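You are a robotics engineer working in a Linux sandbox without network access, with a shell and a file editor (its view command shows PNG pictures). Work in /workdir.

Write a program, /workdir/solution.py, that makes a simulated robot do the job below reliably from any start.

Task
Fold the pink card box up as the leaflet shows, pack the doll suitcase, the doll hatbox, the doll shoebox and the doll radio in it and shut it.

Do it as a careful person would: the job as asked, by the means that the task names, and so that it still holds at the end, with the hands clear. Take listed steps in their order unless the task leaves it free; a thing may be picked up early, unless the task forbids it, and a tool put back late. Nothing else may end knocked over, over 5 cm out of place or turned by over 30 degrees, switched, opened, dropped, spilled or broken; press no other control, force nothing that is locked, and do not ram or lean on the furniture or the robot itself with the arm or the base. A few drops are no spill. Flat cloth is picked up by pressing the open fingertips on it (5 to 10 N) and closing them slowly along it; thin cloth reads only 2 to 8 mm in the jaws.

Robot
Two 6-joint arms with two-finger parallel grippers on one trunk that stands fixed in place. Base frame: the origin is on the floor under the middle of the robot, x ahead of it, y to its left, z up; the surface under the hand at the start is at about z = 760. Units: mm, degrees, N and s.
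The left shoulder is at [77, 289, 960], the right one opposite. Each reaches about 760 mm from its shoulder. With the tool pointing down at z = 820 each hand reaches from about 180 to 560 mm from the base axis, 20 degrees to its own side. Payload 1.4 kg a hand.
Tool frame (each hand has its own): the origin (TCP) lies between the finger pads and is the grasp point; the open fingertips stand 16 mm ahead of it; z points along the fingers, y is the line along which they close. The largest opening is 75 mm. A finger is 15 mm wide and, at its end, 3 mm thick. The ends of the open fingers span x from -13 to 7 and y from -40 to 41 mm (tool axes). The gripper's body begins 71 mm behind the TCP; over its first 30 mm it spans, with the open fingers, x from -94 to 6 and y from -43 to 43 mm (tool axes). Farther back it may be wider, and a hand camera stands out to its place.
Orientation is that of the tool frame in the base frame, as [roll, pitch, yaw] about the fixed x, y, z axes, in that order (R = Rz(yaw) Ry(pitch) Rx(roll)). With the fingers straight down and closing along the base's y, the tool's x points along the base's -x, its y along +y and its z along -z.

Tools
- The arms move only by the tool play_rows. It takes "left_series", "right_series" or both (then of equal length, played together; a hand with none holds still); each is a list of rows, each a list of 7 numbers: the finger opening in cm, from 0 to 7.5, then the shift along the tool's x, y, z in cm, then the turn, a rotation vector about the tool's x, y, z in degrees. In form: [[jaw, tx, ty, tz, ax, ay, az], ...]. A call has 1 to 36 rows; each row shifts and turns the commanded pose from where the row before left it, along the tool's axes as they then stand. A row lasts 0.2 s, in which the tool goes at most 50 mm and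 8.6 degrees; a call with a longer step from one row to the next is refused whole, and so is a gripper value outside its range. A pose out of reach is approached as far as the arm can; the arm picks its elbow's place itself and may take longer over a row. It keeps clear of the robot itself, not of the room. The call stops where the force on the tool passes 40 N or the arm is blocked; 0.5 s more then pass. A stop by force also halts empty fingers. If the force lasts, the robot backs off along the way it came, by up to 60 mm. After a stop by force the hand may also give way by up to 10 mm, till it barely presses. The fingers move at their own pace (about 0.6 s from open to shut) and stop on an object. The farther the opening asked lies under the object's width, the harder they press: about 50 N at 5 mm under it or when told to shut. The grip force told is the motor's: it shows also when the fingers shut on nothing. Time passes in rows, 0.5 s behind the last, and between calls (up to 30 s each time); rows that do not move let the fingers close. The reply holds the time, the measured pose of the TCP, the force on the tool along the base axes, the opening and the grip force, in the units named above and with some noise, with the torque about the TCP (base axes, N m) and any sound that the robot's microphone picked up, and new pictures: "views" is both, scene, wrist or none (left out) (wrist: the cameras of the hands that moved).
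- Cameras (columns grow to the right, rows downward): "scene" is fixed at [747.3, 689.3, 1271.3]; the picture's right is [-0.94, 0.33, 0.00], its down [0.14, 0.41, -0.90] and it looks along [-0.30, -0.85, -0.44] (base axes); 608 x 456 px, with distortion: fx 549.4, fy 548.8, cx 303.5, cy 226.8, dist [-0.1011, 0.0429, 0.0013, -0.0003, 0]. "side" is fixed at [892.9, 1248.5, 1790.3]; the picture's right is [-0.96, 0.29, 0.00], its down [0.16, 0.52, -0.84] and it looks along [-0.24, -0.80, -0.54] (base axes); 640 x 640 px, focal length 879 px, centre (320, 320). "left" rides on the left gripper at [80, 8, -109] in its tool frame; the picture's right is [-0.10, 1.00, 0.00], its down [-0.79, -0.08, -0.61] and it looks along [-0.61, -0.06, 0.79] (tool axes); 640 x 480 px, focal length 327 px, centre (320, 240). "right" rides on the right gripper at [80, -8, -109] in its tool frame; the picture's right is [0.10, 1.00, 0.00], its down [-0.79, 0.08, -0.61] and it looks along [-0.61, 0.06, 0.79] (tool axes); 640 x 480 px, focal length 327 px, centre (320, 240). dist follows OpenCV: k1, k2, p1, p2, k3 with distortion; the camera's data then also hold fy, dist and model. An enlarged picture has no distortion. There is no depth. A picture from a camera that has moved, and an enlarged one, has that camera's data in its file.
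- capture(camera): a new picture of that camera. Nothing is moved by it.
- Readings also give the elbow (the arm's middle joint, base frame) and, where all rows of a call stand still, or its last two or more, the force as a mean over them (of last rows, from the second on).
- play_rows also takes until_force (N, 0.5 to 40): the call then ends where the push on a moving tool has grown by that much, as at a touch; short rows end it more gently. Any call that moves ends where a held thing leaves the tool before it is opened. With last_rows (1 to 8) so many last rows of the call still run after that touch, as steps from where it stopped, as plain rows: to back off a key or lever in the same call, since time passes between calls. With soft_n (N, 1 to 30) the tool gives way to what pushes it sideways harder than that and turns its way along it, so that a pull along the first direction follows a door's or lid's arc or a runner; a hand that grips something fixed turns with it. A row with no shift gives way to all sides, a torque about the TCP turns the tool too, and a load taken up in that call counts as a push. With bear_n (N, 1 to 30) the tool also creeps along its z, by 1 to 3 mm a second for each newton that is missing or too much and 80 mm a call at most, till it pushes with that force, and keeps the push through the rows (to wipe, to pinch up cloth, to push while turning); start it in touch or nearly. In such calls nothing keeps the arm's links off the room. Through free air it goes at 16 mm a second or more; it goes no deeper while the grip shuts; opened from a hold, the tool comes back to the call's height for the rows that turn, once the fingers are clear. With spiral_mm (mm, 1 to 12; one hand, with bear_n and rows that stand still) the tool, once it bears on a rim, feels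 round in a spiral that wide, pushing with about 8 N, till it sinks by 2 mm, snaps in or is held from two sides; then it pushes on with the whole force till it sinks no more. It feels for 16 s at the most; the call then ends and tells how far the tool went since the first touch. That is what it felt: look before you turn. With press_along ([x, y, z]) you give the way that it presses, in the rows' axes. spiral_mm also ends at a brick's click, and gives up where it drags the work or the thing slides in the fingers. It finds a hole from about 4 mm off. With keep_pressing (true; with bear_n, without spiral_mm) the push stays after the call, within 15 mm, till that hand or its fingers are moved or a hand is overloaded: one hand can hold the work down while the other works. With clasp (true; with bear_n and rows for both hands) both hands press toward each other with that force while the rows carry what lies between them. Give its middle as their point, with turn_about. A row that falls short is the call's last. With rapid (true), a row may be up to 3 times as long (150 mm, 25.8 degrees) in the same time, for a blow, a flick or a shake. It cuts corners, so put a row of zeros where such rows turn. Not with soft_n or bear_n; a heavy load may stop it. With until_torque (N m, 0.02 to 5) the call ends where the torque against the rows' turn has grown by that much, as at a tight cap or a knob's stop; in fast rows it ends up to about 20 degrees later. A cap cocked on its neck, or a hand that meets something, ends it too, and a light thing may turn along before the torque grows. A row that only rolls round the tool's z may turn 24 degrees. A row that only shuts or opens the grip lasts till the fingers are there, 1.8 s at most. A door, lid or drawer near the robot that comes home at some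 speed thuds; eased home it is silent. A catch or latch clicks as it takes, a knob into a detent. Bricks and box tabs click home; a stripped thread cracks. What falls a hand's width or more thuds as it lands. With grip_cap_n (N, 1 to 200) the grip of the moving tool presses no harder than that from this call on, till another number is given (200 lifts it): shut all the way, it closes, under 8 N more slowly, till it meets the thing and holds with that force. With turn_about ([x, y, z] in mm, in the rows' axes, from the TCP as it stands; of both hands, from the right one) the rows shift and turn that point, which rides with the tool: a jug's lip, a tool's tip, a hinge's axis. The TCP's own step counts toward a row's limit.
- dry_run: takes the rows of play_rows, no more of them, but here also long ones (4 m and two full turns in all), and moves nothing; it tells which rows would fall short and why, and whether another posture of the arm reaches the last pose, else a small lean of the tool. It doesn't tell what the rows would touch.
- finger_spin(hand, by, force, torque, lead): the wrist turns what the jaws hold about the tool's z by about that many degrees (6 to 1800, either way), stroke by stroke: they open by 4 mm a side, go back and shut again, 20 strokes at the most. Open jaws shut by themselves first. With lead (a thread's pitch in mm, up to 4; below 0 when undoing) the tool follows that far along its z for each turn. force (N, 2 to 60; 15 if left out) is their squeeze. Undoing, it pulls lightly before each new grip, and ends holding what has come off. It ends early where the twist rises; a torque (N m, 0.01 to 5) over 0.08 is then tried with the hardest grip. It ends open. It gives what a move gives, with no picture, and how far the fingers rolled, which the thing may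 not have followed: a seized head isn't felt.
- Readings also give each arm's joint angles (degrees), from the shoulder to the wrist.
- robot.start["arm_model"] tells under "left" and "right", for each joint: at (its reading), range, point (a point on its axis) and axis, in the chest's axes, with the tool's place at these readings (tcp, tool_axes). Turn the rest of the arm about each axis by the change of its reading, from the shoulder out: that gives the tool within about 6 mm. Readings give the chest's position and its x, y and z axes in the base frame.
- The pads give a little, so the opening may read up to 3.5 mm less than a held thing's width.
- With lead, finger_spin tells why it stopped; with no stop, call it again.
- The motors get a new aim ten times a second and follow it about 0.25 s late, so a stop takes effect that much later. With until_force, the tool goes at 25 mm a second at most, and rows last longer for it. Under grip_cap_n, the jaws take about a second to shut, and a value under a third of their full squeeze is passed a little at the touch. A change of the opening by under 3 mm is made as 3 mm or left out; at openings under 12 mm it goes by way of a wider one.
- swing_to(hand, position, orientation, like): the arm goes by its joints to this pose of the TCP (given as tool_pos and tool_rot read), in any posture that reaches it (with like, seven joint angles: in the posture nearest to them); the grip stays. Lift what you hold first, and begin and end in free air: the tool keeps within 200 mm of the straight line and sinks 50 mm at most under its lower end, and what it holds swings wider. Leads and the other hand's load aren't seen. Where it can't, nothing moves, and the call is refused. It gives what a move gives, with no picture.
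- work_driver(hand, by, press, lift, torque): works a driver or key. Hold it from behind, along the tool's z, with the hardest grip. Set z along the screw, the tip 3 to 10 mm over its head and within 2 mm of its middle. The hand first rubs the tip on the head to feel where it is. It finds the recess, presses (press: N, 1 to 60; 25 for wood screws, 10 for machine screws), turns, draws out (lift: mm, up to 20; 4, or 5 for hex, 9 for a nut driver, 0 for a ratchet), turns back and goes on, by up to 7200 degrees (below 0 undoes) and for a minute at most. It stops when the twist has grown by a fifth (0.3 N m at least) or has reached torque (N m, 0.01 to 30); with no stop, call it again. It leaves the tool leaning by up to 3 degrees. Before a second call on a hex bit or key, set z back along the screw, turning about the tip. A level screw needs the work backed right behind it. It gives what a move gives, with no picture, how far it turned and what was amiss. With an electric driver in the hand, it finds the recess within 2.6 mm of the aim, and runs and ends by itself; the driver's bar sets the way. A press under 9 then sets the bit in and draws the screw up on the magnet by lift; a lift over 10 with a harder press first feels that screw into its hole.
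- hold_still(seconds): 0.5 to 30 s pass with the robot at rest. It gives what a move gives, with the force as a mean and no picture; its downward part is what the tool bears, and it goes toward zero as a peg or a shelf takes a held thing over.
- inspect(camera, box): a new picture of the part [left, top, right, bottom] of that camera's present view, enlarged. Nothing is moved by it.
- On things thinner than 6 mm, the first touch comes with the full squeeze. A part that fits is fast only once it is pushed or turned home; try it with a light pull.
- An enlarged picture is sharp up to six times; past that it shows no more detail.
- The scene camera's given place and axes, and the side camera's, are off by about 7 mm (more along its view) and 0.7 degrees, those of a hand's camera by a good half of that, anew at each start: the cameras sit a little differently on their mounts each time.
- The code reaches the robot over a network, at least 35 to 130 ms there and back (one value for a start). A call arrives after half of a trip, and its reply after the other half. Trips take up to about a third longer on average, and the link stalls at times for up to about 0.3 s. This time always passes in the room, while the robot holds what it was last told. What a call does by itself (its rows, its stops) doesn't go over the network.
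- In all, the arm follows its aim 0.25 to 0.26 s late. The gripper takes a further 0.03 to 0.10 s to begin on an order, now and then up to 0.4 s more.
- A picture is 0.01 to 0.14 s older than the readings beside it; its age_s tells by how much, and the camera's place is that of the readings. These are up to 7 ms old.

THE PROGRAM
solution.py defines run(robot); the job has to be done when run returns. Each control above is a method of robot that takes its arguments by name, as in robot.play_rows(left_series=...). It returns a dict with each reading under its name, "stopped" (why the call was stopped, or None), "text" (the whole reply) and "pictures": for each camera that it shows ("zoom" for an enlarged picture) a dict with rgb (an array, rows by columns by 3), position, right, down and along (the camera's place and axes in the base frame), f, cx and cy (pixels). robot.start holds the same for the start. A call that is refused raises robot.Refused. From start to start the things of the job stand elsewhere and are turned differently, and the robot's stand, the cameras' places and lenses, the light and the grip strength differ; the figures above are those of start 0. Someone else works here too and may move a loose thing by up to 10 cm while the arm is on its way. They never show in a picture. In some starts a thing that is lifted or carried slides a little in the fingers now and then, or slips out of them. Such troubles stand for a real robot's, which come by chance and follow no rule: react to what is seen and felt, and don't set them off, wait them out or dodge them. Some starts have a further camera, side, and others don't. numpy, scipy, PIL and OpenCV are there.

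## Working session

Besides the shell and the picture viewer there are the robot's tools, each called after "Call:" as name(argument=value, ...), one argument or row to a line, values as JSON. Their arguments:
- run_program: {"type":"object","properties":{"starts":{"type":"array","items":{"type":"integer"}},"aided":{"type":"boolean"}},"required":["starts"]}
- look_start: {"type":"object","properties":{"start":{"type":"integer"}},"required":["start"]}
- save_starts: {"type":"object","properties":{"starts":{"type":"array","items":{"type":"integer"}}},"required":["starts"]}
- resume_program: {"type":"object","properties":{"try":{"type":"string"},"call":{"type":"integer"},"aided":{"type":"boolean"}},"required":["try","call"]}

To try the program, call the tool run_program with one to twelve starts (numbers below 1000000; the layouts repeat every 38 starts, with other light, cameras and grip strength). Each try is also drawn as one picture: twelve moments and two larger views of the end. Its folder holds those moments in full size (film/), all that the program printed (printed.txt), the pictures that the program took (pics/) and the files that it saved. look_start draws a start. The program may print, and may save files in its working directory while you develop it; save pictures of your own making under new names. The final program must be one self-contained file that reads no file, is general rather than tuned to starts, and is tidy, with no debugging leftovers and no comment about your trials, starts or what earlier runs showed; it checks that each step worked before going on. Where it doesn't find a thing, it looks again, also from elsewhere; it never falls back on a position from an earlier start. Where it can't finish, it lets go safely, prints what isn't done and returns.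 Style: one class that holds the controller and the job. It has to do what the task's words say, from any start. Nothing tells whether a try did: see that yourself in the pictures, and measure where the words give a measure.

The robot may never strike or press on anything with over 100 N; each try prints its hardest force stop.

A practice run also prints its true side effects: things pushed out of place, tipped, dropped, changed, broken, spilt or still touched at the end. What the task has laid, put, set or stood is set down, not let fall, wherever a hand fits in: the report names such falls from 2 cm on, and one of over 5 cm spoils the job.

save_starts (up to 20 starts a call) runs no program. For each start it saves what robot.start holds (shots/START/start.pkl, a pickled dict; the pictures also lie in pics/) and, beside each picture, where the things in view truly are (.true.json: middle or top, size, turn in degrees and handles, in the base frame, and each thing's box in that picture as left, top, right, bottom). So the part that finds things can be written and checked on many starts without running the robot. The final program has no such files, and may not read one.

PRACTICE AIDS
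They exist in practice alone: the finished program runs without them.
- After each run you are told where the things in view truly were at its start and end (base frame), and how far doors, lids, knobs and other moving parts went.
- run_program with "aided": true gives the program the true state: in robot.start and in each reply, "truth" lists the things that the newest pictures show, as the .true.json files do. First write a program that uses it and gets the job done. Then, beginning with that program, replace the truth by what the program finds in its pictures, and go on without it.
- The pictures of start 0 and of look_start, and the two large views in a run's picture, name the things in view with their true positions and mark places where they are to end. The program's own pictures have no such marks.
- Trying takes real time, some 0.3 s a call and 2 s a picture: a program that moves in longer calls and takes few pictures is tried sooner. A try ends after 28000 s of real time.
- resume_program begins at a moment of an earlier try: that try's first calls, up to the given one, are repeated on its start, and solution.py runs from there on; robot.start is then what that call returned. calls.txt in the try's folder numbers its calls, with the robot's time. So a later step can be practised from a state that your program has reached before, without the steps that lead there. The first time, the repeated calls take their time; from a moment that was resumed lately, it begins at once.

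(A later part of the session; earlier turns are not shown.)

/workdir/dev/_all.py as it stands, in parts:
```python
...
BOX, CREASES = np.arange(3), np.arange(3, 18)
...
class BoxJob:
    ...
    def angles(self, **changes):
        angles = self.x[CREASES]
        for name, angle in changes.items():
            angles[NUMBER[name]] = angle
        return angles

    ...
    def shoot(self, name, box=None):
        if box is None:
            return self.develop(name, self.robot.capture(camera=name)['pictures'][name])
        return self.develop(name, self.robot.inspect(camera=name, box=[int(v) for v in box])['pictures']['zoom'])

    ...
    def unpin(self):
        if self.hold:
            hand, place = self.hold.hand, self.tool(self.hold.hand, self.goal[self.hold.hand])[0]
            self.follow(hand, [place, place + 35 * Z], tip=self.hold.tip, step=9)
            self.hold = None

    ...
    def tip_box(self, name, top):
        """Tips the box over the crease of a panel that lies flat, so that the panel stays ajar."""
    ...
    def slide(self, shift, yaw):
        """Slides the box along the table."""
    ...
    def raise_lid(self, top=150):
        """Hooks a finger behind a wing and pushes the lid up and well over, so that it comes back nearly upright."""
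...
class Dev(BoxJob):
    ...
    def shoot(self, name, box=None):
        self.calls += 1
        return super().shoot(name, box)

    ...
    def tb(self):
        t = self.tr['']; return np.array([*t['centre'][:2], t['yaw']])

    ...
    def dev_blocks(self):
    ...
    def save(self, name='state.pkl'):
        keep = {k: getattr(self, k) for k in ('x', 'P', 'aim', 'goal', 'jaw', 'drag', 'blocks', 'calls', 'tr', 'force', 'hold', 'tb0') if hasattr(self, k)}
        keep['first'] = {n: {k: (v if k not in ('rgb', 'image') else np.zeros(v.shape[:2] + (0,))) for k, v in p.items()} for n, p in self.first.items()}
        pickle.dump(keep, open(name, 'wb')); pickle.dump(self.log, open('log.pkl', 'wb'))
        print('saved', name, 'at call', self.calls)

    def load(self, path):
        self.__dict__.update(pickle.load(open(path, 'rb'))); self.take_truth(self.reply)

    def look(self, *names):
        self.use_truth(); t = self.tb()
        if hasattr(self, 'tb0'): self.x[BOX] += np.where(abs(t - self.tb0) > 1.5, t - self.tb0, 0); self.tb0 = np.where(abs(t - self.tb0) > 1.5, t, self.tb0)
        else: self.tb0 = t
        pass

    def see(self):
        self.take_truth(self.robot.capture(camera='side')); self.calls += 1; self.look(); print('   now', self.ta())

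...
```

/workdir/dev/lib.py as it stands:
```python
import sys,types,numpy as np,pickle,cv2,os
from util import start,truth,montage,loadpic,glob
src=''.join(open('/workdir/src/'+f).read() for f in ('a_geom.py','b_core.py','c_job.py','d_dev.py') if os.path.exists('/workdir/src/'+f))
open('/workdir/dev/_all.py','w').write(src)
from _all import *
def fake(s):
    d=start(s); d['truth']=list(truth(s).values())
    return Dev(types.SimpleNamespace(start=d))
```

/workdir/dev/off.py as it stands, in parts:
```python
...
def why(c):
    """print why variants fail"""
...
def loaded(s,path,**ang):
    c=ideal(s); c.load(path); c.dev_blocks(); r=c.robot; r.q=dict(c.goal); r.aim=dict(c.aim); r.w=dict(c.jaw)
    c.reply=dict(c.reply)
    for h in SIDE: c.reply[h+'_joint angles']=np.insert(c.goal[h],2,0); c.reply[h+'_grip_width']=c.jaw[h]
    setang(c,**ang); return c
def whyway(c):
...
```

```bash
cd /workdir; cat src/d_dev.py; for f in e9 e10 e11; do echo "--- $f"; cat src/$f.py; done; echo; cat dev/off.py; echo ---; cat dev/t37.py; echo ---; cat dev/t38.py
```

```text
import pickle, time, os
np.set_printoptions(precision=1, suppress=True, linewidth=220)
TRUE = {'front': 'front wall', 'top': 'wall top', 'inner': 'inner wall', 'back': 'back wall', 'lid': 'lid', 'flap': 'lid flap',
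        'sideR': 'right side', 'sideL': 'left side', 'earR': 'right front ear', 'earL': 'left front ear',
        'rearR': 'right back ear', 'rearL': 'left back ear', 'wingR': 'right lid wing', 'wingL': 'left lid wing'}


T0 = time.time()


class Dev(BoxJob):
    def moved(self):
        t = self.tb(); old = getattr(self, 'tb1', t * 0); self.tb1 = t
        return f'box {t}' if abs(t - old).max() > 1.5 else ''

    def __init__(self, robot):
        self.log, self.tr, self.calls = [], {}, 0
        super().__init__(robot)
        self.take_truth(robot.start)

    def shoot(self, name, box=None):
        self.calls += 1
        return super().shoot(name, box)

    def take_truth(self, reply):
        self.fresh = {t['name'].replace('pink card box', '').strip(): t for t in reply.get('truth', [])}
        self.tr.update(self.fresh)

    def note(self, reply):
        self.reply = reply
        self.calls += 1
        self.take_truth(reply)
        self.log.append(dict(r={k: v for k, v in reply.items() if k != 'pictures'}, aim=dict(self.aim), goal=dict(self.goal), x=self.x.copy(), call=self.calls))
        ex = [l for l in reply['text'].split('\n') if l and not l.startswith(('t:', 'left_', 'right_', 'chest')) and 'joints allow' not in l]
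        if ex: print('   !!', self.calls, ex)

    def ta(self, *names):
        return ' '.join(f"{n}={self.tr[TRUE[n]]['now']:.0f}{'' if TRUE[n] in self.fresh else '?'}" for n in (names or TRUE) if TRUE[n] in self.tr and (names or self.changed(n)))

    def changed(self, n):
        d = self.__dict__.setdefault('shown', {}); a = self.tr[TRUE[n]]['now']
        if abs(a - d.get(n, 0)) < .9: return False
        d[n] = a; return True

    def tb(self):
        t = self.tr['']; return np.array([*t['centre'][:2], t['yaw']])

    def use_truth(self, box=False):
        for n, m in TRUE.items():
            if m in self.tr: self.x[CREASES[NUMBER[n]]] = self.tr[m]['now']
        if box: self.x[BOX] = self.tb()

    def dev_blocks(self):
        axes, origin = self.box_frame(np.array([397, -119, -125.3]))
        u, v = np.array([.983, -.184, 0]), np.array([.102, .544, .833]); w = np.cross(v, u)
        leaflet = axes @ np.c_[u, v, -w], origin + axes @ (np.array([13, 295, 0]) + 155 * v + 40 * w), np.array([220, 160, 40.])
        def block(lo, hi):
            lo, hi = np.array(lo, float), np.array(hi, float); return axes, origin + axes @ (lo + hi) / 2, (hi - lo) / 2
        self.blocks = {'swing': block((235, 85, 0), (400, 195, 210)), 'leaflet': leaflet,
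                       'tray': block((-500, -300, 0), (-175, 300, 25)),
                       'beam': (np.eye(3), np.array([30, 0, 805.]), np.array([151, 435, 60.])),
                       'post': (np.eye(3), np.array([20, 0, 1200.]), np.array([40, 30, 400.]))}

    def status(self, hand, tag='', tip=(0, 0, 15), names=()):
        p, R = self.tool(hand); g, G = self.tool(hand, self.goal[hand])
        F = self.box_frame()[0].T @ np.array(self.reply[hand + '_contact_force'])
        print(f'{self.calls:3d} {tag} tip', p + R @ tip, 'err', p + R @ tip - g - G @ tip, 'F', F, 'w', self.opening(hand), self.ta(*names), self.moved(), f"t={self.reply['t']:.0f}/{time.time() - T0:.0f}")

    def zoom(self, name, point, size):
        pic = self.develop(name, self.robot.start['pictures'][name]) if not hasattr(self, 'first') else self.first[name]
        axes, eye = self.camera(pic, self.x); c = (np.array(point, float) - eye) @ axes; u = project(pic, c); r = size / 2 * pic['f'] / c[2]
        H, W = pic['rgb'].shape[:2]; u = np.clip(u, [r, .75 * r], [W - r, H - .75 * r])
        return self.shoot(name, [u[0] - r, u[1] - .75 * r, u[0] + r, u[1] + .75 * r])

    def tipzoom(self, hand, tip, r=60):
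        axes, place = self.mount(hand, self.x); u = project(self.first[hand], (np.array(tip, float) - place) @ axes)
        return self.shoot(hand, [u[0] - r, u[1] - .75 * r, u[0] + r, u[1] + .75 * r])

    def begin(self):
        self.x[BOX] = self.tb(); self.forget(BOX, [.4, .4, .3]); self.dev_blocks()
        self.first = {n: self.develop(n, p) for n, p in self.reply['pictures'].items()}
        for n in ('scene', 'side'):
            if n in self.first: self.study(self.first[n], 5)

    def study(self, picture, tries=1):
        t = time.time(); m = super().study(picture, tries)
        if m is not None: print('   study', picture['name'], len(m['sought']), (abs(m['misses']) < .7).sum(), 'play', self.x[PLAY] / PLAY_SPREAD, f'{time.time() - t:.2f}s')
        else: print('   study failed')
        return m

    def save(self, name='state.pkl'):
        keep = {k: getattr(self, k) for k in ('x', 'P', 'aim', 'goal', 'jaw', 'drag', 'blocks', 'calls', 'tr', 'force', 'hold', 'tb0') if hasattr(self, k)}
        keep['first'] = {n: {k: (v if k not in ('rgb', 'image') else np.zeros(v.shape[:2] + (0,))) for k, v in p.items()} for n, p in self.first.items()}
        pickle.dump(keep, open(name, 'wb')); pickle.dump(self.log, open('log.pkl', 'wb'))
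        print('saved', name, 'at call', self.calls)

    def load(self, path):
        self.__dict__.update(pickle.load(open(path, 'rb'))); self.take_truth(self.reply)

    def look(self, *names):
        self.use_truth(); t = self.tb()
        if hasattr(self, 'tb0'): self.x[BOX] += np.where(abs(t - self.tb0) > 1.5, t - self.tb0, 0); self.tb0 = np.where(abs(t - self.tb0) > 1.5, t, self.tb0)
        else: self.tb0 = t
        pass

    def see(self):
        self.take_truth(self.robot.capture(camera='side')); self.calls += 1; self.look(); print('   now', self.ta())

    def follow(self, hand, places, axes=None, jaws=None, forces=0., tip=(0, 0, 15), step=4, **options):
        import inspect
        places = np.reshape(places, (-1, 3))
        if getattr(self, 'split', False) and len(places) > 1 and inspect.stack()[1].function in self.split:
            n = len(places)
            for i in range(n):
                r = BoxJob.follow(self, hand, places[i], None if axes is None else np.broadcast_to(axes, (n, 3, 3))[i], None if jaws is None else np.broadcast_to(jaws, n)[i], np.broadcast_to(forces, (n, 3))[i], tip, step, **options)
                self.status(hand, f'  key {i}', tip)
            return r
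        r = super().follow(hand, places, axes, jaws, forces, tip, step, **options)
        who = inspect.stack()[1].function
        if who not in ('pin', 'unpin'): self.status(hand, hand[0] + ' ' + who, tip)
        if not r: self.save('fail.pkl'); raise Trouble('stopped')
        return r

    def arrange(self, move, *a, **k):
        t = time.time(); r = super().arrange(move, *a, **k); h, m = r
        print('   arranged', h, 'q', self.joints(h, m.places[1], m.axes[1])[0], f'lean {acos(-m.axes[1][2, 2]):.0f}', 'at', m.places[1], 'hold', self.hold and (self.hold.spot, round(acos(-self.hold.axes[2, 2]))), f'{time.time() - t:.0f}s')
        return r
--- e9


def run(robot):
    c = Dev(robot); c.load('/workdir/runs/040_start25/ajar.pkl'); c.dev_blocks(); c.look()
    c.split = ('roll_front',)
    c.roll_front(); c.unpin(); c.see(); c.save()
--- e10


def run(robot):
    c = Dev(robot); c.load('/workdir/runs/044_start25/state.pkl'); c.dev_blocks(); c.look()
    h = 'left'; p, R = c.tool(h, c.goal[h]); tip = foremost(R, -Z)
    at = np.array([-26, -67, 52.]) - R @ tip
    c.follow(h, at + 10 * Z, jaws=4); c.follow(h, at)
    for f in (5, 10, 15, 20, 26):
        c.follow(h, at, forces=-f * Z, tip=tip); c.shoot(h)
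    c.follow(h, [at, at + 30 * Z]); c.see(); c.save()
--- e11


def run(robot):
    c = Dev(robot); c.load('/workdir/runs/045_start25/state.pkl'); c.dev_blocks(); c.look()
    c.split = ('raise_lid',)
    c.raise_lid(); c.see(); c.save()

"""offline dry run: ideal robot, no physics"""
from lib import *
import _all,sys
class Ideal:
    def __init__(s,st):
        s.start=st; s.q={h:np.array(st[h+'_joint angles'])[[0,1,3,4,5,6]] for h in SIDE}; s.aim={h:forward(h,s.q[h]) for h in SIDE}; s.w={h:75. for h in SIDE}; s.n=0
    def play_rows(s,left_series=None,right_series=None,**k):
        r={'stopped':None,'text':''}; s.n+=1
        for h,rows in (('left',left_series),('right',right_series)):
            for row in rows or []:
                p,R=s.aim[h]; s.aim[h]=(p+R@np.array(row[1:4])*10,R@turn(row[4:])); s.w[h]=row[0]*10
            s.q[h]=s.c.goal[h]
            r[h+'_joint angles']=np.insert(s.q[h],2,0); r[h+'_grip_width']=s.w[h]; r[h+'_contact_force']=[0,0,0]
        return r
def ideal(s):
    d=start(s); d['truth']=list(truth(s).values()); r=Ideal(d); c=Dev(r); r.c=c
    c.x[BOX]=c.tb(); c.dev_blocks(); c.status=lambda *a,**k:None
    return c
def setang(c,**k): c.x[CREASES]=c.angles(**k)
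def why(c):
    """print why variants fail"""
    def options(hand, move, count):
        r=BoxJob.options(c,hand,move,count)
        q,room=c.joints(hand,move.places,move.axes); ok=np.nonzero(room.min(1)>5)[0][:60]
        print('  opt',hand,len(r[0]),'reach',(room.min(1)>5).sum(),'/',len(room), 'best',r[2][:1])
        if len(r[0])<12 and len(ok):
            for k,(jaw,shape) in enumerate(zip(move.jaws,move.shapes)):
                g=c.gaps(hand,q[ok,k],jaw,shape,skip=('arm',*move.skip))
                bad={n:(round(float(v.max()),1),round(float((v>(-3 if n in move.touch else 1.5)).mean()),2)) for n,v in g.items() if (v>(-3 if n in move.touch else 1.5)).mean()<.5}
                if bad: print('     key',k,bad)
        elif len(ok)==0: print('     room per key',room.max(0).round(0))
        return r
    c.options=options
def loaded(s,path,**ang):
    c=ideal(s); c.load(path); c.dev_blocks(); r=c.robot; r.q=dict(c.goal); r.aim=dict(c.aim); r.w=dict(c.jaw)
    c.reply=dict(c.reply)
    for h in SIDE: c.reply[h+'_joint angles']=np.insert(c.goal[h],2,0); c.reply[h+'_grip_width']=c.jaw[h]
    setang(c,**ang); return c
def whyway(c):
    def bring(ends,margin=10):
        try: return BoxJob.bring(c,ends,margin)
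        except Trouble:
            for h,(q,j) in ends.items():
                for tag,qq,jj in (('start',c.reading(h),c.jaw[h]),('end',q,j)):
                    g=c.gaps(h,qq,max(j,c.jaw[h])); print('   way',h,tag,qq.round(),{k:round(float(v)) for k,v in g.items() if v<15})
            raise
    c.bring=bring
---
from off import *
c=loaded(25,'/workdir/runs/045_start25/state.pkl'); why(c); whyway(c)
for top in (85,78,70):
    try: c.tip_box('back',top); print(top); break
    except Trouble as e: print(e)
setang(c,back=36,lid=1)
c.slide((-10,-60),-30); print(c.x[BOX], (arm_foot('right')-c.box_frame()[1])@c.box_frame()[0])
c.raise_lid()
---
from off import *
from scipy.optimize import least_squares
c=ideal(25); P={n:c.develop(n,p) for n,p in start(25)['pictures'].items()}
def px(n,p):
    A,e=c.camera(P[n],c.x); return project(P[n],(p-e)@A)
for name,a,b in (('TR',(106,137),(223,114)),('BR',(172,240),(286,271)),('BL',(83,296),(125,342)),('swing top near',(215,160),(342,172)),('swing top far',(224,156),(372,148)),('swing foot near',(212,245),(335,283)),('bed foot',(80,322),(68,415)),('bed head',(180,298),(190,385))):
    r=least_squares(lambda p:np.r_[px('scene',p)-a,px('side',p)-b],[0,200,50.]); print(name,r.x,r.fun)
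```

```bash
cd /workdir; cat > src/e11.py <<'EOF'


def run(robot):
    c = Dev(robot); c.load('/workdir/runs/045_start25/state.pkl'); c.dev_blocks(); c.look()
    c.split = ('tip_box', 'slide')
    for top in (78, 70, 62):
        try:
            c.tip_box('back', top); break
        except Trouble as e:
            print(top, e)
            if 'stopped' in str(e): raise
    c.see(); c.save('tipped.pkl')
    c.slide((-10, -60), -30); print('est', c.x[BOX], 'true', c.tb()); c.tb0 = c.tb(); c.see(); c.save()
EOF
cd src; ./mk.sh e11.py; cat mk.sh; cat ../dev/mont.py; cat ../dev/util.py | head -40
```

```text
#!/bin/bash
cd /workdir/src; cat a_geom.py b_core.py $( [ -f c_job.py ] && echo c_job.py ) d_dev.py "$@" > /workdir/solution.py; python -c "import ast;ast.parse(open('/workdir/solution.py').read())"
import sys
from util import *
run=sys.argv[1]; pat=sys.argv[2] if len(sys.argv)>2 else ''; n=int(sys.argv[3]) if len(sys.argv)>3 else 3; sc=float(sys.argv[4]) if len(sys.argv)>4 else 1
import re
d=glob.glob(f'/workdir/runs/{run}_*')[0]
fs=[f for f in sorted(glob.glob(d+'/pics/*.png'),key=lambda f:(int(f.split('/')[-1].split('_')[0]),f)) if re.search(pat,f.split('/')[-1]) and not f.split('/')[-1].startswith('000')]
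ims=[]
for f in fs:
    im=cv2.resize(np.array(Image.open(f).convert('RGB')),None,fx=sc,fy=sc,interpolation=cv2.INTER_AREA); cv2.putText(im,f.split('/')[-1][:-4],(3,15),0,.5,(0,255,0),1); ims.append(im)
print(len(ims)); montage(ims,n,'/workdir/m1.png')
import json,glob,pickle,numpy as np,cv2
from PIL import Image
def truth(s):
    T={}
    for f in glob.glob(f'/workdir/shots/{s}/pics/*.true.json'):
        for t in json.load(open(f))['things']: T[t['name']]=t
    return T
def start(s): return pickle.load(open(f'/workdir/shots/{s}/start.pkl','rb'))
def Rz(a):
    a=np.radians(a); return np.array([[np.cos(a),-np.sin(a),0],[np.sin(a),np.cos(a),0],[0,0,1]])
def proj(p,P):
    R=np.array([p['right'],p['down'],p['along']],float)
    q=(np.asarray(P,float)-np.array(p['position']))@R.T
    x=q[...,0]/q[...,2]; y=q[...,1]/q[...,2]
    if 'dist' in p:
        k1,k2,p1,p2,k3=p['dist']; r2=x*x+y*y; g=1+k1*r2+k2*r2*r2+k3*r2**3
        x,y=x*g+2*p1*x*y+p2*(r2+2*x*x), y*g+p1*(r2+2*y*y)+2*p2*x*y
    u=np.stack([p['f']*x+p['cx'],p.get('fy',p['f'])*y+p['cy']],-1)
    u[q[...,2]<=0]=-1e4
    return u
def rect(p,c,yaw,x0,x1,y0,y1,sc,z=763):
    X,Y=np.meshgrid(np.arange(x0,x1,1/sc),np.arange(y1,y0,-1/sc))
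    P=np.stack([X,Y,0*X],-1)@Rz(yaw).T+np.array([c[0],c[1],z])
    u=proj(p,P).astype(np.float32)
    return cv2.remap(p['rgb'],u[...,0],u[...,1],cv2.INTER_CUBIC)
def loadpic(path):
    p=json.load(open(path[:-4]+'.json')); p['rgb']=np.array(Image.open(path).convert('RGB')); return p
def montage(ims,n,out):
    h=max(i.shape[0] for i in ims); w=max(i.shape[1] for i in ims)
    W=np.zeros((h*((len(ims)+n-1)//n),w*n,3),np.uint8)
    for k,i in enumerate(ims): W[(k//n)*h:(k//n)*h+i.shape[0],(k%n)*w:(k%n)*w+i.shape[1]]=i
    Image.fromarray(W).save(out)
```

Call:
resume_program(
  try="045_start25",
  call=169,
  aided=true,
)

```text
start 25: the program ran to its end; ended at 508 s after 26 calls; force stops 0; side effects: none; picture: runs/046_start25/film.png
truly, at the start (base frame, mm): pink card box middle [397.0, -119.0, 761.0], turned -125.0 degrees; doll suitcase middle [655.0, 205.0, 773.0], turned 163.0 degrees; pink card box inside top [399.0, -120.0, 763.0], turned -125.0 degrees; doll hatbox middle [569.0, 235.0, 773.0], turned 159.0 degrees; doll shoebox middle [624.0, 125.0, 773.0], turned 152.0 degrees; doll radio middle [539.0, 158.0, 772.0], turned 165.0 degrees; pink card box inner wall middle [275.0, -32.0, 761.0], turned to 0.0 degrees (shut 90.0, open 0.0); pink card box wall top middle [297.0, -48.0, 761.0], turned to -0.0 degrees (shut 90.0, open 0.0); pink card box front wall middle [319.0, -64.0, 761.0], turned to -0.0 degrees (shut 90.0, open 0.0); pink card box right front ear middle [248.0, -161.0, 761.0], turned to -0.0 degrees (shut 90.0, open 0.0); pink card box right side middle [328.0, -217.0, 761.0], turned to 0.0 degrees (shut 90.0, open 0.0); pink card box left front ear middle [387.0, 36.0, 761.0], turned to -0.0 degrees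 (shut 90.0, open 0.0); pink card box left side middle [467.0, -20.0, 761.0], turned to 0.0 degrees (shut 90.0, open 0.0); pink card box back wall middle [476.0, -174.0, 761.0], turned to -0.0 degrees (shut 90.0, open 0.0); pink card box right back ear middle [406.0, -272.0, 761.0], turned to 0.0 degrees (shut 90.0, open 0.0); small white tray middle [597.0, 180.0, 765.0], turned 159.0 degrees
truly, at the end (base frame, mm): pink card box middle [354.0, -79.0, 761.0], turned -156.0 degrees; doll suitcase middle [655.0, 205.0, 773.0], turned 163.0 degrees; pink card box inside top [355.0, -81.0, 763.0], turned -156.0 degrees; doll hatbox middle [569.0, 235.0, 773.0], turned 159.0 degrees; doll shoebox middle [624.0, 125.0, 773.0], turned 152.0 degrees; doll radio middle [539.0, 158.0, 772.0], turned 165.0 degrees; pink card box right side middle [266.0, -119.0, 786.0], turned to 90.0 degrees (shut 90.0, open 0.0); pink card box right back ear middle [318.0, -169.0, 785.0], turned to 91.6 degrees (shut 90.0, open 0.0); pink card box right front ear middle [264.0, -45.0, 786.0], turned to 89.6 degrees (shut 90.0, open 0.0); pink card box wall top middle [326.0, -17.0, 810.0], turned to 89.0 degrees (shut 90.0, open 0.0); pink card box inner wall middle [327.0, -20.0, 786.0], turned to 90.2 degrees (shut 90.0, open 0.0); pink card box front wall middle [324.0, -14.0, 786.0], turned to 89.4 degrees (shut 90.0, open 0.0); pink card box back wall middle [393.0, -165.0, 771.0], turned to 24.3 degrees (shut 90.0, open 0.0); pink card box right lid wing middle [327.0, -288.0, 810.0], turned to 0.0 degrees (shut 90.0, open 0.0); pink card box left back ear middle [444.0, -112.0, 785.0], turned to 92.7 degrees (shut 90.0, open 0.0); pink card box left side middle [441.0, -40.0,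 786.0], turned to 91.6 degrees (shut 90.0, open 0.0)
truly, parts that move: pink card box inner wall turns from 90 (shut) to 0 (open) degrees: 0 at the start, 0 to 101.7 on the way, 90.2 at the end; pink card box wall top turns from 90 (shut) to 0 (open) degrees: -0 at the start, -0 to 89 on the way, 89 at the end; pink card box front wall turns from 90 (shut) to 0 (open) degrees: -0 at the start, -0 to 89.6 on the way, 89.4 at the end; pink card box right front ear turns from 90 (shut) to 0 (open) degrees: -0 at the start, -0 to 89.6 on the way, 89.6 at the end; pink card box right side turns from 90 (shut) to 0 (open) degrees: 0 at the start, 0 to 90.3 on the way, 90 at the end; pink card box left front ear turns from 90 (shut) to 0 (open) degrees: -0 at the start, -0 to -0 on the way, -0 at the end; pink card box left side turns from 90 (shut) to 0 (open) degrees: 0 at the start, 0 to 91.6 on the way, 91.6 at the end; pink card box back wall turns from 90 (shut) to 0 (open) degrees: -0 at the start, -0 to 67.4 on the way, 24.3 at the end
f the arms reaches the place
   arranged right q [ 30.   18.9 141.9  -4.6 132.8  53.8] lean 50 at [96.4 33.8 33. ] hold None 9s
173 r take tip [96.7 46.2 24. ] err [0.3 0.9 0.7] F [ 0.6 -2.4  1.5] w 36.0 front=89 top=89 inner=90 back=1 lid=1 sideR=90 sideL=92 earR=90? earL=90? rearR=93 rearL=94 box [ 397. -121. -126.] t=475/25
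175   key 0 tip [97.8 51.4 27.7] err [ 1.3  0.2 -1.3] F [-0.2 -2.1  3.3] w 2.2 back=13 lid=2  t=478/30
176   key 1 tip [97.3 58.7 32.9] err [ 0.9  0.4 -0.1] F [ 0.6 -3.   3.3] w 2.2 back=25 lid=4 box [ 402. -125. -125.] t=480/32
177   key 2 tip [97.5 65.8 34.7] err [ 1.1 -0.4 -0.5] F [ 0.9 -1.5  3.3] w 2.2 back=39 box [ 410. -130. -125.] t=481/35
178   key 3 tip [98.3 72.9 34.9] err [ 1.9 -1.5 -0.6] F [ 1.6 -3.4  2.2] w 2.2 back=53 rearR=92 rearL=93 box [ 420. -138. -125.] t=482/37
179   key 4 tip [97.9 80.7 34. ] err [ 1.4 -1.6  0.1] F [ 0.7 -4.3  2. ] w 2.2 back=67 lid=3 box [ 432. -146. -125.] t=484/40
180   key 0 tip [96.9 72.8 34.7] err [ 0.4 -1.6 -0.8] F [-2.3  2.4  0.7] w 2.2 back=55 box [ 420. -138. -125.] t=485/42
181   key 1 tip [97.3 64.6 34.2] err [ 0.8 -1.6 -1. ] F [-2.6  2.6 -0.4] w 2.2 back=41 lid=2 box [ 409. -131. -125.] t=486/44
182   key 2 tip [96.8 57.  32.5] err [ 0.3 -1.3 -0.5] F [-0.6  2.3 -0.1] w 2.2 back=28 lid=-0 box [ 401. -125. -125.] t=488/46
183   key 3 tip [97.3 50.1 28.9] err [ 0.8 -1.2 -0.1] F [-2.1  1.1  0.6] w 2.2 back=25 box [ 395. -122. -125.] t=489/48
184   key 4 tip [96.5 44.4 23.9] err [-0.  -0.9  0.5] F [0.2 0.6 1.2] w 2.2  box [ 396. -120. -125.] t=490/51
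185 r let_go tip [96.8 10.  52.6] err [ 0.4 -0.8  0.3] F [ 0.5  0.3 -1.9] w 36.4   t=492/52
   now 
saved tipped.pkl at call 186
   arranged right q [ 12.5  27.6 116.3  38.4  88.2  47. ] lean 0 at [96.5 -0.7 33. ] hold None 4s
188 r take tip [97.8 -1.9 18.5] err [ 1.3 -1.1  0.5] F [-1.5  0.6  1. ] w 36.4   t=498/58
190   key 0 tip [ 95.7 -29.   18.4] err [ 2.7 -0.6  0.4] F [-0.5  0.3 -0.1] w 2.2  box [ 385. -112. -133.] t=501/62
191   key 1 tip [ 89.4 -55.8  18.3] err [ 1.4 -0.1  0.3] F [0.5 1.7 1.6] w 2.2  box [ 375. -101. -141.] t=502/64
192   key 2 tip [ 82.6 -83.5  18.1] err [ 1.3 -0.8  0.1] F [0.6 1.3 2.2] w 2.2  box [ 364.  -89. -148.] t=504/67
193   key 3 tip [  74.8 -109.6   18.3] err [ 1.6 -0.6  0.3] F [-0.9  2.8  1.3] w 2.2  box [ 354.  -79. -156.] t=505/69
194 r let_go tip [97.6  0.7 63.1] err [1.1 1.3 0.1] F [ 0.6 -0.3 -0.3] w 36.2   t=508/72
est [ 354.   -78.  -154.9] true [ 354.  -79. -156.]
   now 
saved state.pkl at call 195
```

```bash
cd /workdir; cat > src/e11.py <<'EOF'


def run(robot):
    c = Dev(robot); c.load('/workdir/runs/046_start25/state.pkl'); c.dev_blocks(); c.look()
    c.split = ('raise_lid',)
    c.raise_lid(); c.see(); c.unpin(); c.shoot('scene'); c.save()
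EOF
cd src; ./mk.sh e11.py; cd ../dev; cat > t37.py <<'EOF'
from off import *
c=loaded(25,'/workdir/runs/046_start25/state.pkl'); why(c); whyway(c)
print(c.angles())
c.raise_lid()
EOF
cat lib.py; python t37.py
```

```text
import sys,types,numpy as np,pickle,cv2,os
from util import start,truth,montage,loadpic,glob
src=''.join(open('/workdir/src/'+f).read() for f in ('a_geom.py','b_core.py','c_job.py','d_dev.py') if os.path.exists('/workdir/src/'+f))
open('/workdir/dev/_all.py','w').write(src)
from _all import *
def fake(s):
    d=start(s); d['truth']=list(truth(s).values())
    return Dev(types.SimpleNamespace(start=d))
[ 0.  89.4 89.  90.2 24.3 -0.1  0.  90.  89.6 91.6  0.  91.6 89.6 92.7  0. ]
  opt left 0 reach 0 / 1500 best []
     room per key [-56. -48. -36. -17.  14.  38.  43.  45.  49.  50.]
  opt right 9 reach 528 / 1500 best [5.1]
     key 7 {'flap': (7.6, 0.4)}
     key 8 {'flap': (10.0, 0.43)}
  opt left 0 reach 0 / 1500 best []
     room per key [-71. -64. -53. -32.   3.  41.  49.  53.  55.  57.]
  opt right 24 reach 252 / 1500 best [3.7]
  opt left 9 reach 944 / 2500 best [0.8]
     key 1 {'lid': (20.5, 0.3), 'flap': (5.3, 0.02)}
     key 2 {'flap': (69.6, 0.48)}
  opt left 16 reach 987 / 2500 best [0.3]
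   arranged right q [  5.   15.3 125.7  30.5 100.1 -22.4] lean 16 at [107.2 218.3  66.7] hold (array([-52.5, -67. ,  51. ]), 39) 3s
```

View /workdir/runs/046_start25/film.png

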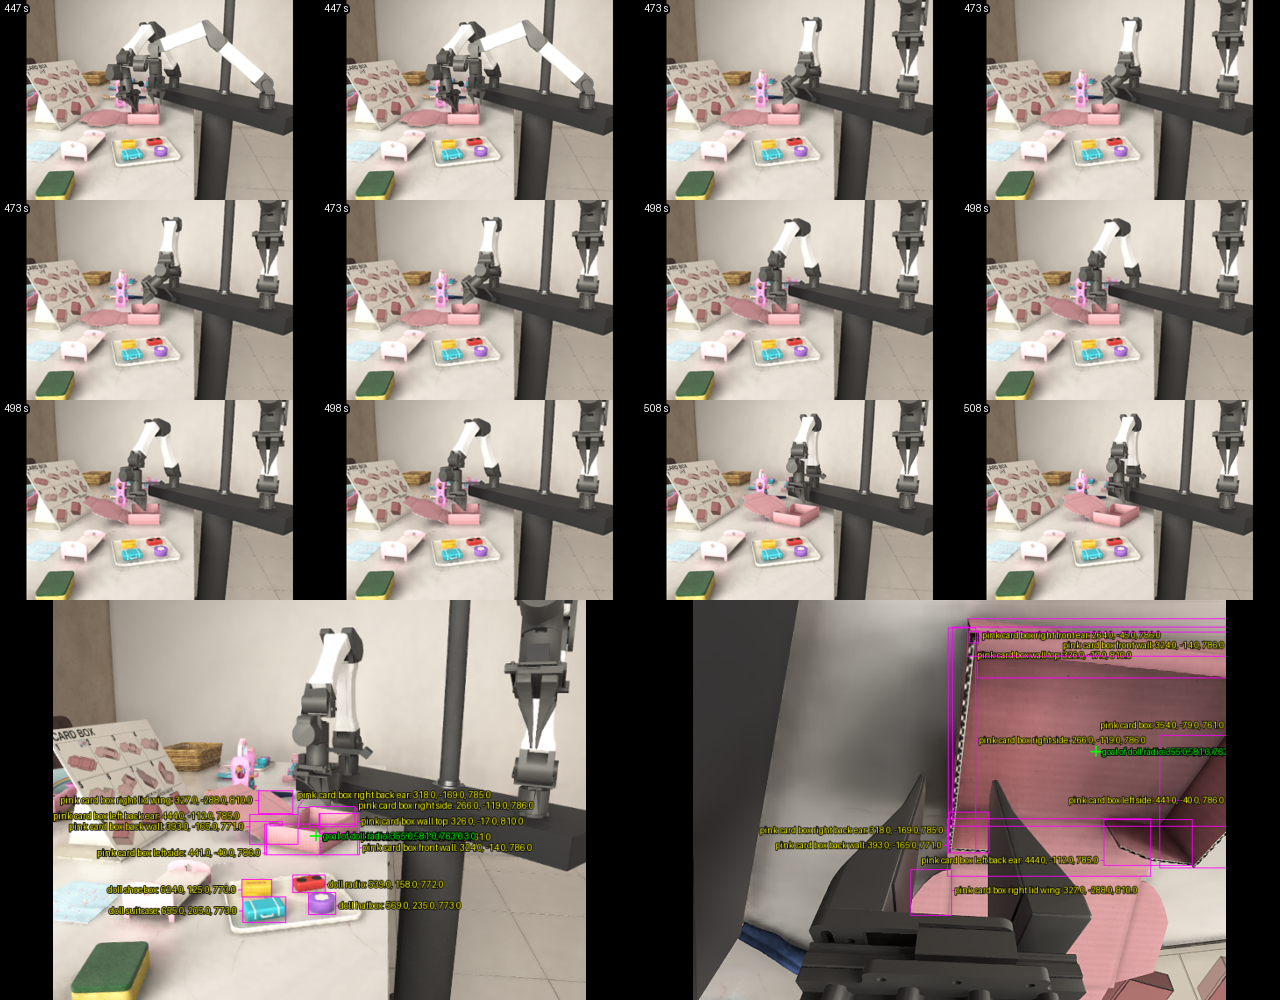

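Call:
resume_program(
  try="046_start25",
  call=195,
  aided=true,
)

```text
start 25: the program ran to its end; ended at 551 s after 22 calls; force stops 0; side effects: none; picture: runs/047_start25/film.png
truly, at the start (base frame, mm): pink card box middle [397.0, -119.0, 761.0], turned -125.0 degrees; doll suitcase middle [655.0, 205.0, 773.0], turned 163.0 degrees; pink card box inside top [399.0, -120.0, 763.0], turned -125.0 degrees; doll hatbox middle [569.0, 235.0, 773.0], turned 159.0 degrees; doll shoebox middle [624.0, 125.0, 773.0], turned 152.0 degrees; doll radio middle [539.0, 158.0, 772.0], turned 165.0 degrees; pink card box inner wall middle [275.0, -32.0, 761.0], turned to 0.0 degrees (shut 90.0, open 0.0); pink card box wall top middle [297.0, -48.0, 761.0], turned to -0.0 degrees (shut 90.0, open 0.0); pink card box front wall middle [319.0, -64.0, 761.0], turned to -0.0 degrees (shut 90.0, open 0.0); pink card box right front ear middle [248.0, -161.0, 761.0], turned to -0.0 degrees (shut 90.0, open 0.0); pink card box right side middle [328.0, -217.0, 761.0], turned to 0.0 degrees (shut 90.0, open 0.0); pink card box left front ear middle [387.0, 36.0, 761.0], turned to -0.0 degrees (shut 90.0, open 0.0); pink card box left side middle [467.0, -20.0, 761.0], turned to 0.0 degrees (shut 90.0, open 0.0); pink card box back wall middle [476.0, -174.0, 761.0], turned to -0.0 degrees (shut 90.0, open 0.0); pink card box right back ear middle [406.0, -272.0, 761.0], turned to 0.0 degrees (shut 90.0, open 0.0); small white tray middle [597.0, 180.0, 765.0], turned 159.0 degrees
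truly, at the end (base frame, mm): pink card box middle [354.0, -79.0, 761.0], turned -156.0 degrees; doll suitcase middle [655.0, 205.0, 773.0], turned 163.0 degrees; pink card box inside top [355.0, -81.0, 763.0], turned -156.0 degrees; doll hatbox middle [569.0, 235.0, 773.0], turned 159.0 degrees; doll shoebox middle [624.0, 125.0, 773.0], turned 152.0 degrees; doll radio middle [539.0, 158.0, 772.0], turned 165.0 degrees; pink card box wall top middle [326.0, -17.0, 809.0], turned to 94.4 degrees (shut 90.0, open 0.0); pink card box front wall middle [324.0, -14.0, 786.0], turned to 89.4 degrees (shut 90.0, open 0.0); pink card box inner wall middle [327.0, -20.0, 785.0], turned to 84.8 degrees (shut 90.0, open 0.0); pink card box left side middle [441.0, -40.0, 786.0], turned to 91.6 degrees (shut 90.0, open 0.0); pink card box left back ear middle [444.0, -112.0, 785.0], turned to 92.7 degrees (shut 90.0, open 0.0); pink card box right lid wing middle [329.0, -292.0, 798.0], turned to 0.0 degrees (shut 90.0, open 0.0); pink card box right side middle [266.0, -119.0, 786.0], turned to 90.0 degrees (shut 90.0, open 0.0); red dress doll right leg middle [342.0, -412.0, 858.0], turned to 66.0 degrees (shut 0.0, open 90.0); pink card box right back ear middle [318.0, -169.0, 785.0], turned to 91.6 degrees (shut 90.0, open 0.0); pink card box back wall middle [393.0, -165.0, 769.0], turned to 18.6 degrees (shut 90.0, open 0.0)
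truly, parts that move: pink card box inner wall turns from 90 (shut) to 0 (open) degrees: 0 at the start, 0 to 90.2 on the way, 84.8 at the end; pink card box wall top turns from 90 (shut) to 0 (open) degrees: -0 at the start, -0 to 94.4 on the way, 94.4 at the end; pink card box front wall turns from 90 (shut) to 0 (open) degrees: -0 at the start, -0 to 90.1 on the way, 89.4 at the end; pink card box right front ear turns from 90 (shut) to 0 (open) degrees: -0 at the start, -0 to -0 on the way, -0 at the end; pink card box right side turns from 90 (shut) to 0 (open) degrees: 0 at the start, 0 to 90.3 on the way, 90 at the end; pink card box left front ear turns from 90 (shut) to 0 (open) degrees: -0 at the start, -0 to -0 on the way, -0 at the end; pink card box left side turns from 90 (shut) to 0 (open) degrees: 0 at the start, 0 to 91.6 on the way, 91.6 at the end; pink card box back wall turns from 90 (shut) to 0 (open) degrees: -0 at the start, -0 to 67.4 on the way, 18.6 at the end
   arranged right q [  5.   15.3 125.7  30.5 100.1 -22.4] lean 16 at [107.2 218.3  66.7] hold (array([-52.5, -67. ,  51. ]), 39) 13s
199 r raise_lid tip [107.4 221.4  53.3] err [ 1.8 -0.6  1. ] F [ 1.6 -1.4  1.5] w 30.1 front=90 top=94 inner=85 back=24? sideR=90? sideL=92 earR=90? earL=90? rearR=92? rearL=93? box [ 354.  -79. -156.] t=525/78
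200   key 0 tip [111.8 202.1  50.3] err [ 6.3 -7.9 -1.9] F [-1.5  0.9 -0.9] w 30.1 lid=-1  t=526/79
201   key 1 tip [108.2 172.7  96. ] err [ 2.6 -8.7 -0.7] F [-0.7  0.7 -1.9] w 30.1   t=528/82
202   key 2 tip [107.9 131.2 128.9] err [ 2.3 -8.4 -0.7] F [-0.7  0.2 -0.4] w 30.1 back=19  t=530/86
203   key 3 tip [105.9  81.6 142.4] err [ 0.3 -7.3 -1.1] F [1.  1.5 0.7] w 30.1   t=532/89
204   key 4 tip [106.3  33.7 139.6] err [ 0.7 -8.6 -1.6] F [ 1.9  1.2 -0.4] w 30.1   t=534/92
205   key 5 tip [105.7   4.1 130.2] err [ 0.1 -9.  -1.7] F [ 1.2 -0.   0. ] w 30.1   t=536/94
206   key 6 tip [104.7 -17.1 113.6] err [-0.9 -8.5 -3. ] F [2.3 1.1 0.9] w 30.1   t=537/96
207   key 7 tip [106.2 -33.9  92.8] err [ 0.6 -8.7 -3.1] F [-0.9  0.3  1.2] w 30.1   t=539/98
208   key 0 tip [109.2 -26.6  94.5] err [ 3.6 -1.4 -1.4] F [ 0.7  0.6 -0.8] w 30.1   t=540/100
209   key 1 tip [107.9  -9.2 117.2] err [ 2.4 -0.6  0.6] F [ 0.  -0.1 -1.2] w 30.1   t=541/101
210   key 2 tip [109.3  11.7 130.1] err [ 3.7 -1.5 -1.8] F [ 0.1 -0.2 -1.4] w 30.1   t=542/103
211   key 3 tip [108.8  39.8 141.3] err [ 3.2 -2.5  0.2] F [-1.  -1.2  0.1] w 30.1   t=543/105
212   key 4 tip [107.6  88.6 143.6] err [ 2.1 -0.3  0.2] F [-1.2 -1.6 -0.3] w 30.1   t=545/107
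213   key 5 tip [106.9 138.7 128.7] err [ 1.3 -0.9 -0.8] F [-0.3 -0.9  0.4] w 30.1   t=546/110
214   key 6 tip [107.4 153.9 180.3] err [ 1.8 -0.8  0.8] F [ 1.5 -0.1 -1.9] w 30.1   t=548/112
   now 
saved state.pkl at call 217
```

```bash
cd /workdir/runs; for d in 009_start25 009_start34 003_start5 011_start25; do echo $d; ls -la --time-style=full-iso $d | awk '{print $6,$7,$9}' | tail -n +2; ls -la --time-style=full-iso $d/pics | awk '{print $7,$9}' | sed -n '4p;$p'; tail -1 $d/calls.txt | cut -c1-100; done; grep -h "t=" 009_start25/printed.txt | tail -2; nproc; ps aux | head -20
```

```text
009_start25
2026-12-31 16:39:31.762417598 .
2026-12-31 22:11:09.007256831 ..
1970-01-01 00:00:00.000000000 calls.txt
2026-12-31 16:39:31.754417598 film
1970-01-01 00:00:00.000000000 film.png
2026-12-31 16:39:23.138417235 log.pkl
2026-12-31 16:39:17.812294036 pics
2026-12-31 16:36:12.186409181 printed.txt
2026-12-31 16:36:11.908970547 solution.py
00:00:00.000000000 000_left.json
00:00:00.000000000 063_left.png
48 180.3 s play_rows
009_start34
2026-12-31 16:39:25.090417317 .
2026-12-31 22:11:09.007256831 ..
1970-01-01 00:00:00.000000000 calls.txt
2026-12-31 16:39:25.078417317 film
1970-01-01 00:00:00.000000000 film.png
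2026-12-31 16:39:16.250416944 log.pkl
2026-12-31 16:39:11.457017560 pics
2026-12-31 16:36:12.486409193 printed.txt
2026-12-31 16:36:12.218296589 solution.py
00:00:00.000000000 000_left.json
00:00:00.000000000 068_left.png
51 172.9 s play_rows
003_start5
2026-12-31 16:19:43.682367487 .
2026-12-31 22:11:09.007256831 ..
1970-01-01 00:00:00.000000000 calls.txt
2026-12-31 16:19:43.678367487 film
1970-01-01 00:00:00.000000000 film.png
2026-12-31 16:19:38.567323944 pics
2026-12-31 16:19:38.738367279 printed.txt
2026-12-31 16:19:33.276324880 solution.py
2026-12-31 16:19:34.482367099 z0.png
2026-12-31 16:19:35.146367127 z1.png
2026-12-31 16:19:35.830367156 z2.png
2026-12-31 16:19:36.542367186 z3.png
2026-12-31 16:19:37.266367217 z4.png
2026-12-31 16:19:38.014367248 z5.png
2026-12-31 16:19:38.738367279 z6.png
00:00:00.000000000 000_left.json
00:00:00.000000000 007_zoom.png
7 1.2 s inspect
011_start25
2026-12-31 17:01:05.034472147 .
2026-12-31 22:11:09.007256831 ..
1970-01-01 00:00:00.000000000 calls.txt
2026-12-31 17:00:49.269186537 end.pkl
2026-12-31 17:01:05.026472146 film
1970-01-01 00:00:00.000000000 film.png
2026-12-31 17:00:49.270504128 log.pkl
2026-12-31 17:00:04.240402440 pics
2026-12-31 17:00:49.270504128 printed.txt
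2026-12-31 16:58:51.181304864 solution.py
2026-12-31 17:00:09.740963314 state.pkl
00:00:00.000000000 000_left.json
00:00:00.000000000 037_left.png
65 130.8 s play_rows
2
USER       PID %CPU %MEM    VSZ   RSS TTY      STAT START   TIME COMMAND
root         1  0.1  0.3  65928 13420 ?        S<Ll 15:16   0:46 /process_api --firecracker-init --addr 0.0.0.0:2024 --max-ws-buffer-size 32768 --block-local-connections --log-vsock-port 5002 --control-vsock-port 5001 --listen-vsock-port 2024 --tcp-readiness-only --auth-required
root         2  0.0  0.0      0     0 ?        S    15:16   0:00 [kthreadd]
root         3  0.0  0.0      0     0 ?        S    15:16   0:00 [pool_workqueue_release]
root         4  0.0  0.0      0     0 ?        I<   15:16   0:00 [kworker/R-rcu_gp]
root         5  0.0  0.0      0     0 ?        I<   15:16   0:00 [kworker/R-sync_wq]
root         6  0.0  0.0      0     0 ?        I<   15:16   0:00 [kworker/R-kvfree_rcu_reclaim]
root         7  0.0  0.0      0     0 ?        I<   15:16   0:00 [kworker/R-slub_flushwq]
root         8  0.0  0.0      0     0 ?        I<   15:16   0:00 [kworker/R-netns]
root        10  0.0  0.0      0     0 ?        I<   15:16   0:00 [kworker/0:0H-kblockd]
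root        13  0.0  0.0      0     0 ?        I<   15:16   0:00 [kworker/R-mm_percpu_wq]
root        14  0.0  0.0      0     0 ?        S    15:16   0:00 [ksoftirqd/0]
root        15  0.0  0.0      0     0 ?        I    15:16   0:01 [rcu_preempt]
root        16  0.0  0.0      0     0 ?        S    15:16   0:00 [rcu_exp_par_gp_kthread_worker/0]
root        17  0.0  0.0      0     0 ?        S    15:16   0:00 [rcu_exp_gp_kthread_worker]
root        18  0.0  0.0      0     0 ?        S    15:16   0:00 [migration/0]
root        19  0.0  0.0      0     0 ?        I<   15:16   0:00 [kworker/R-vmap_drain]
root        20  0.0  0.0      0     0 ?        I<   15:16   0:00 [kworker/R-vmap_drain_helpers]
root        21  0.0  0.0      0     0 ?        S    15:16   0:00 [cpuhp/0]
root        22  0.0  0.0      0     0 ?        S    15:16   0:00 [cpuhp/1]
```

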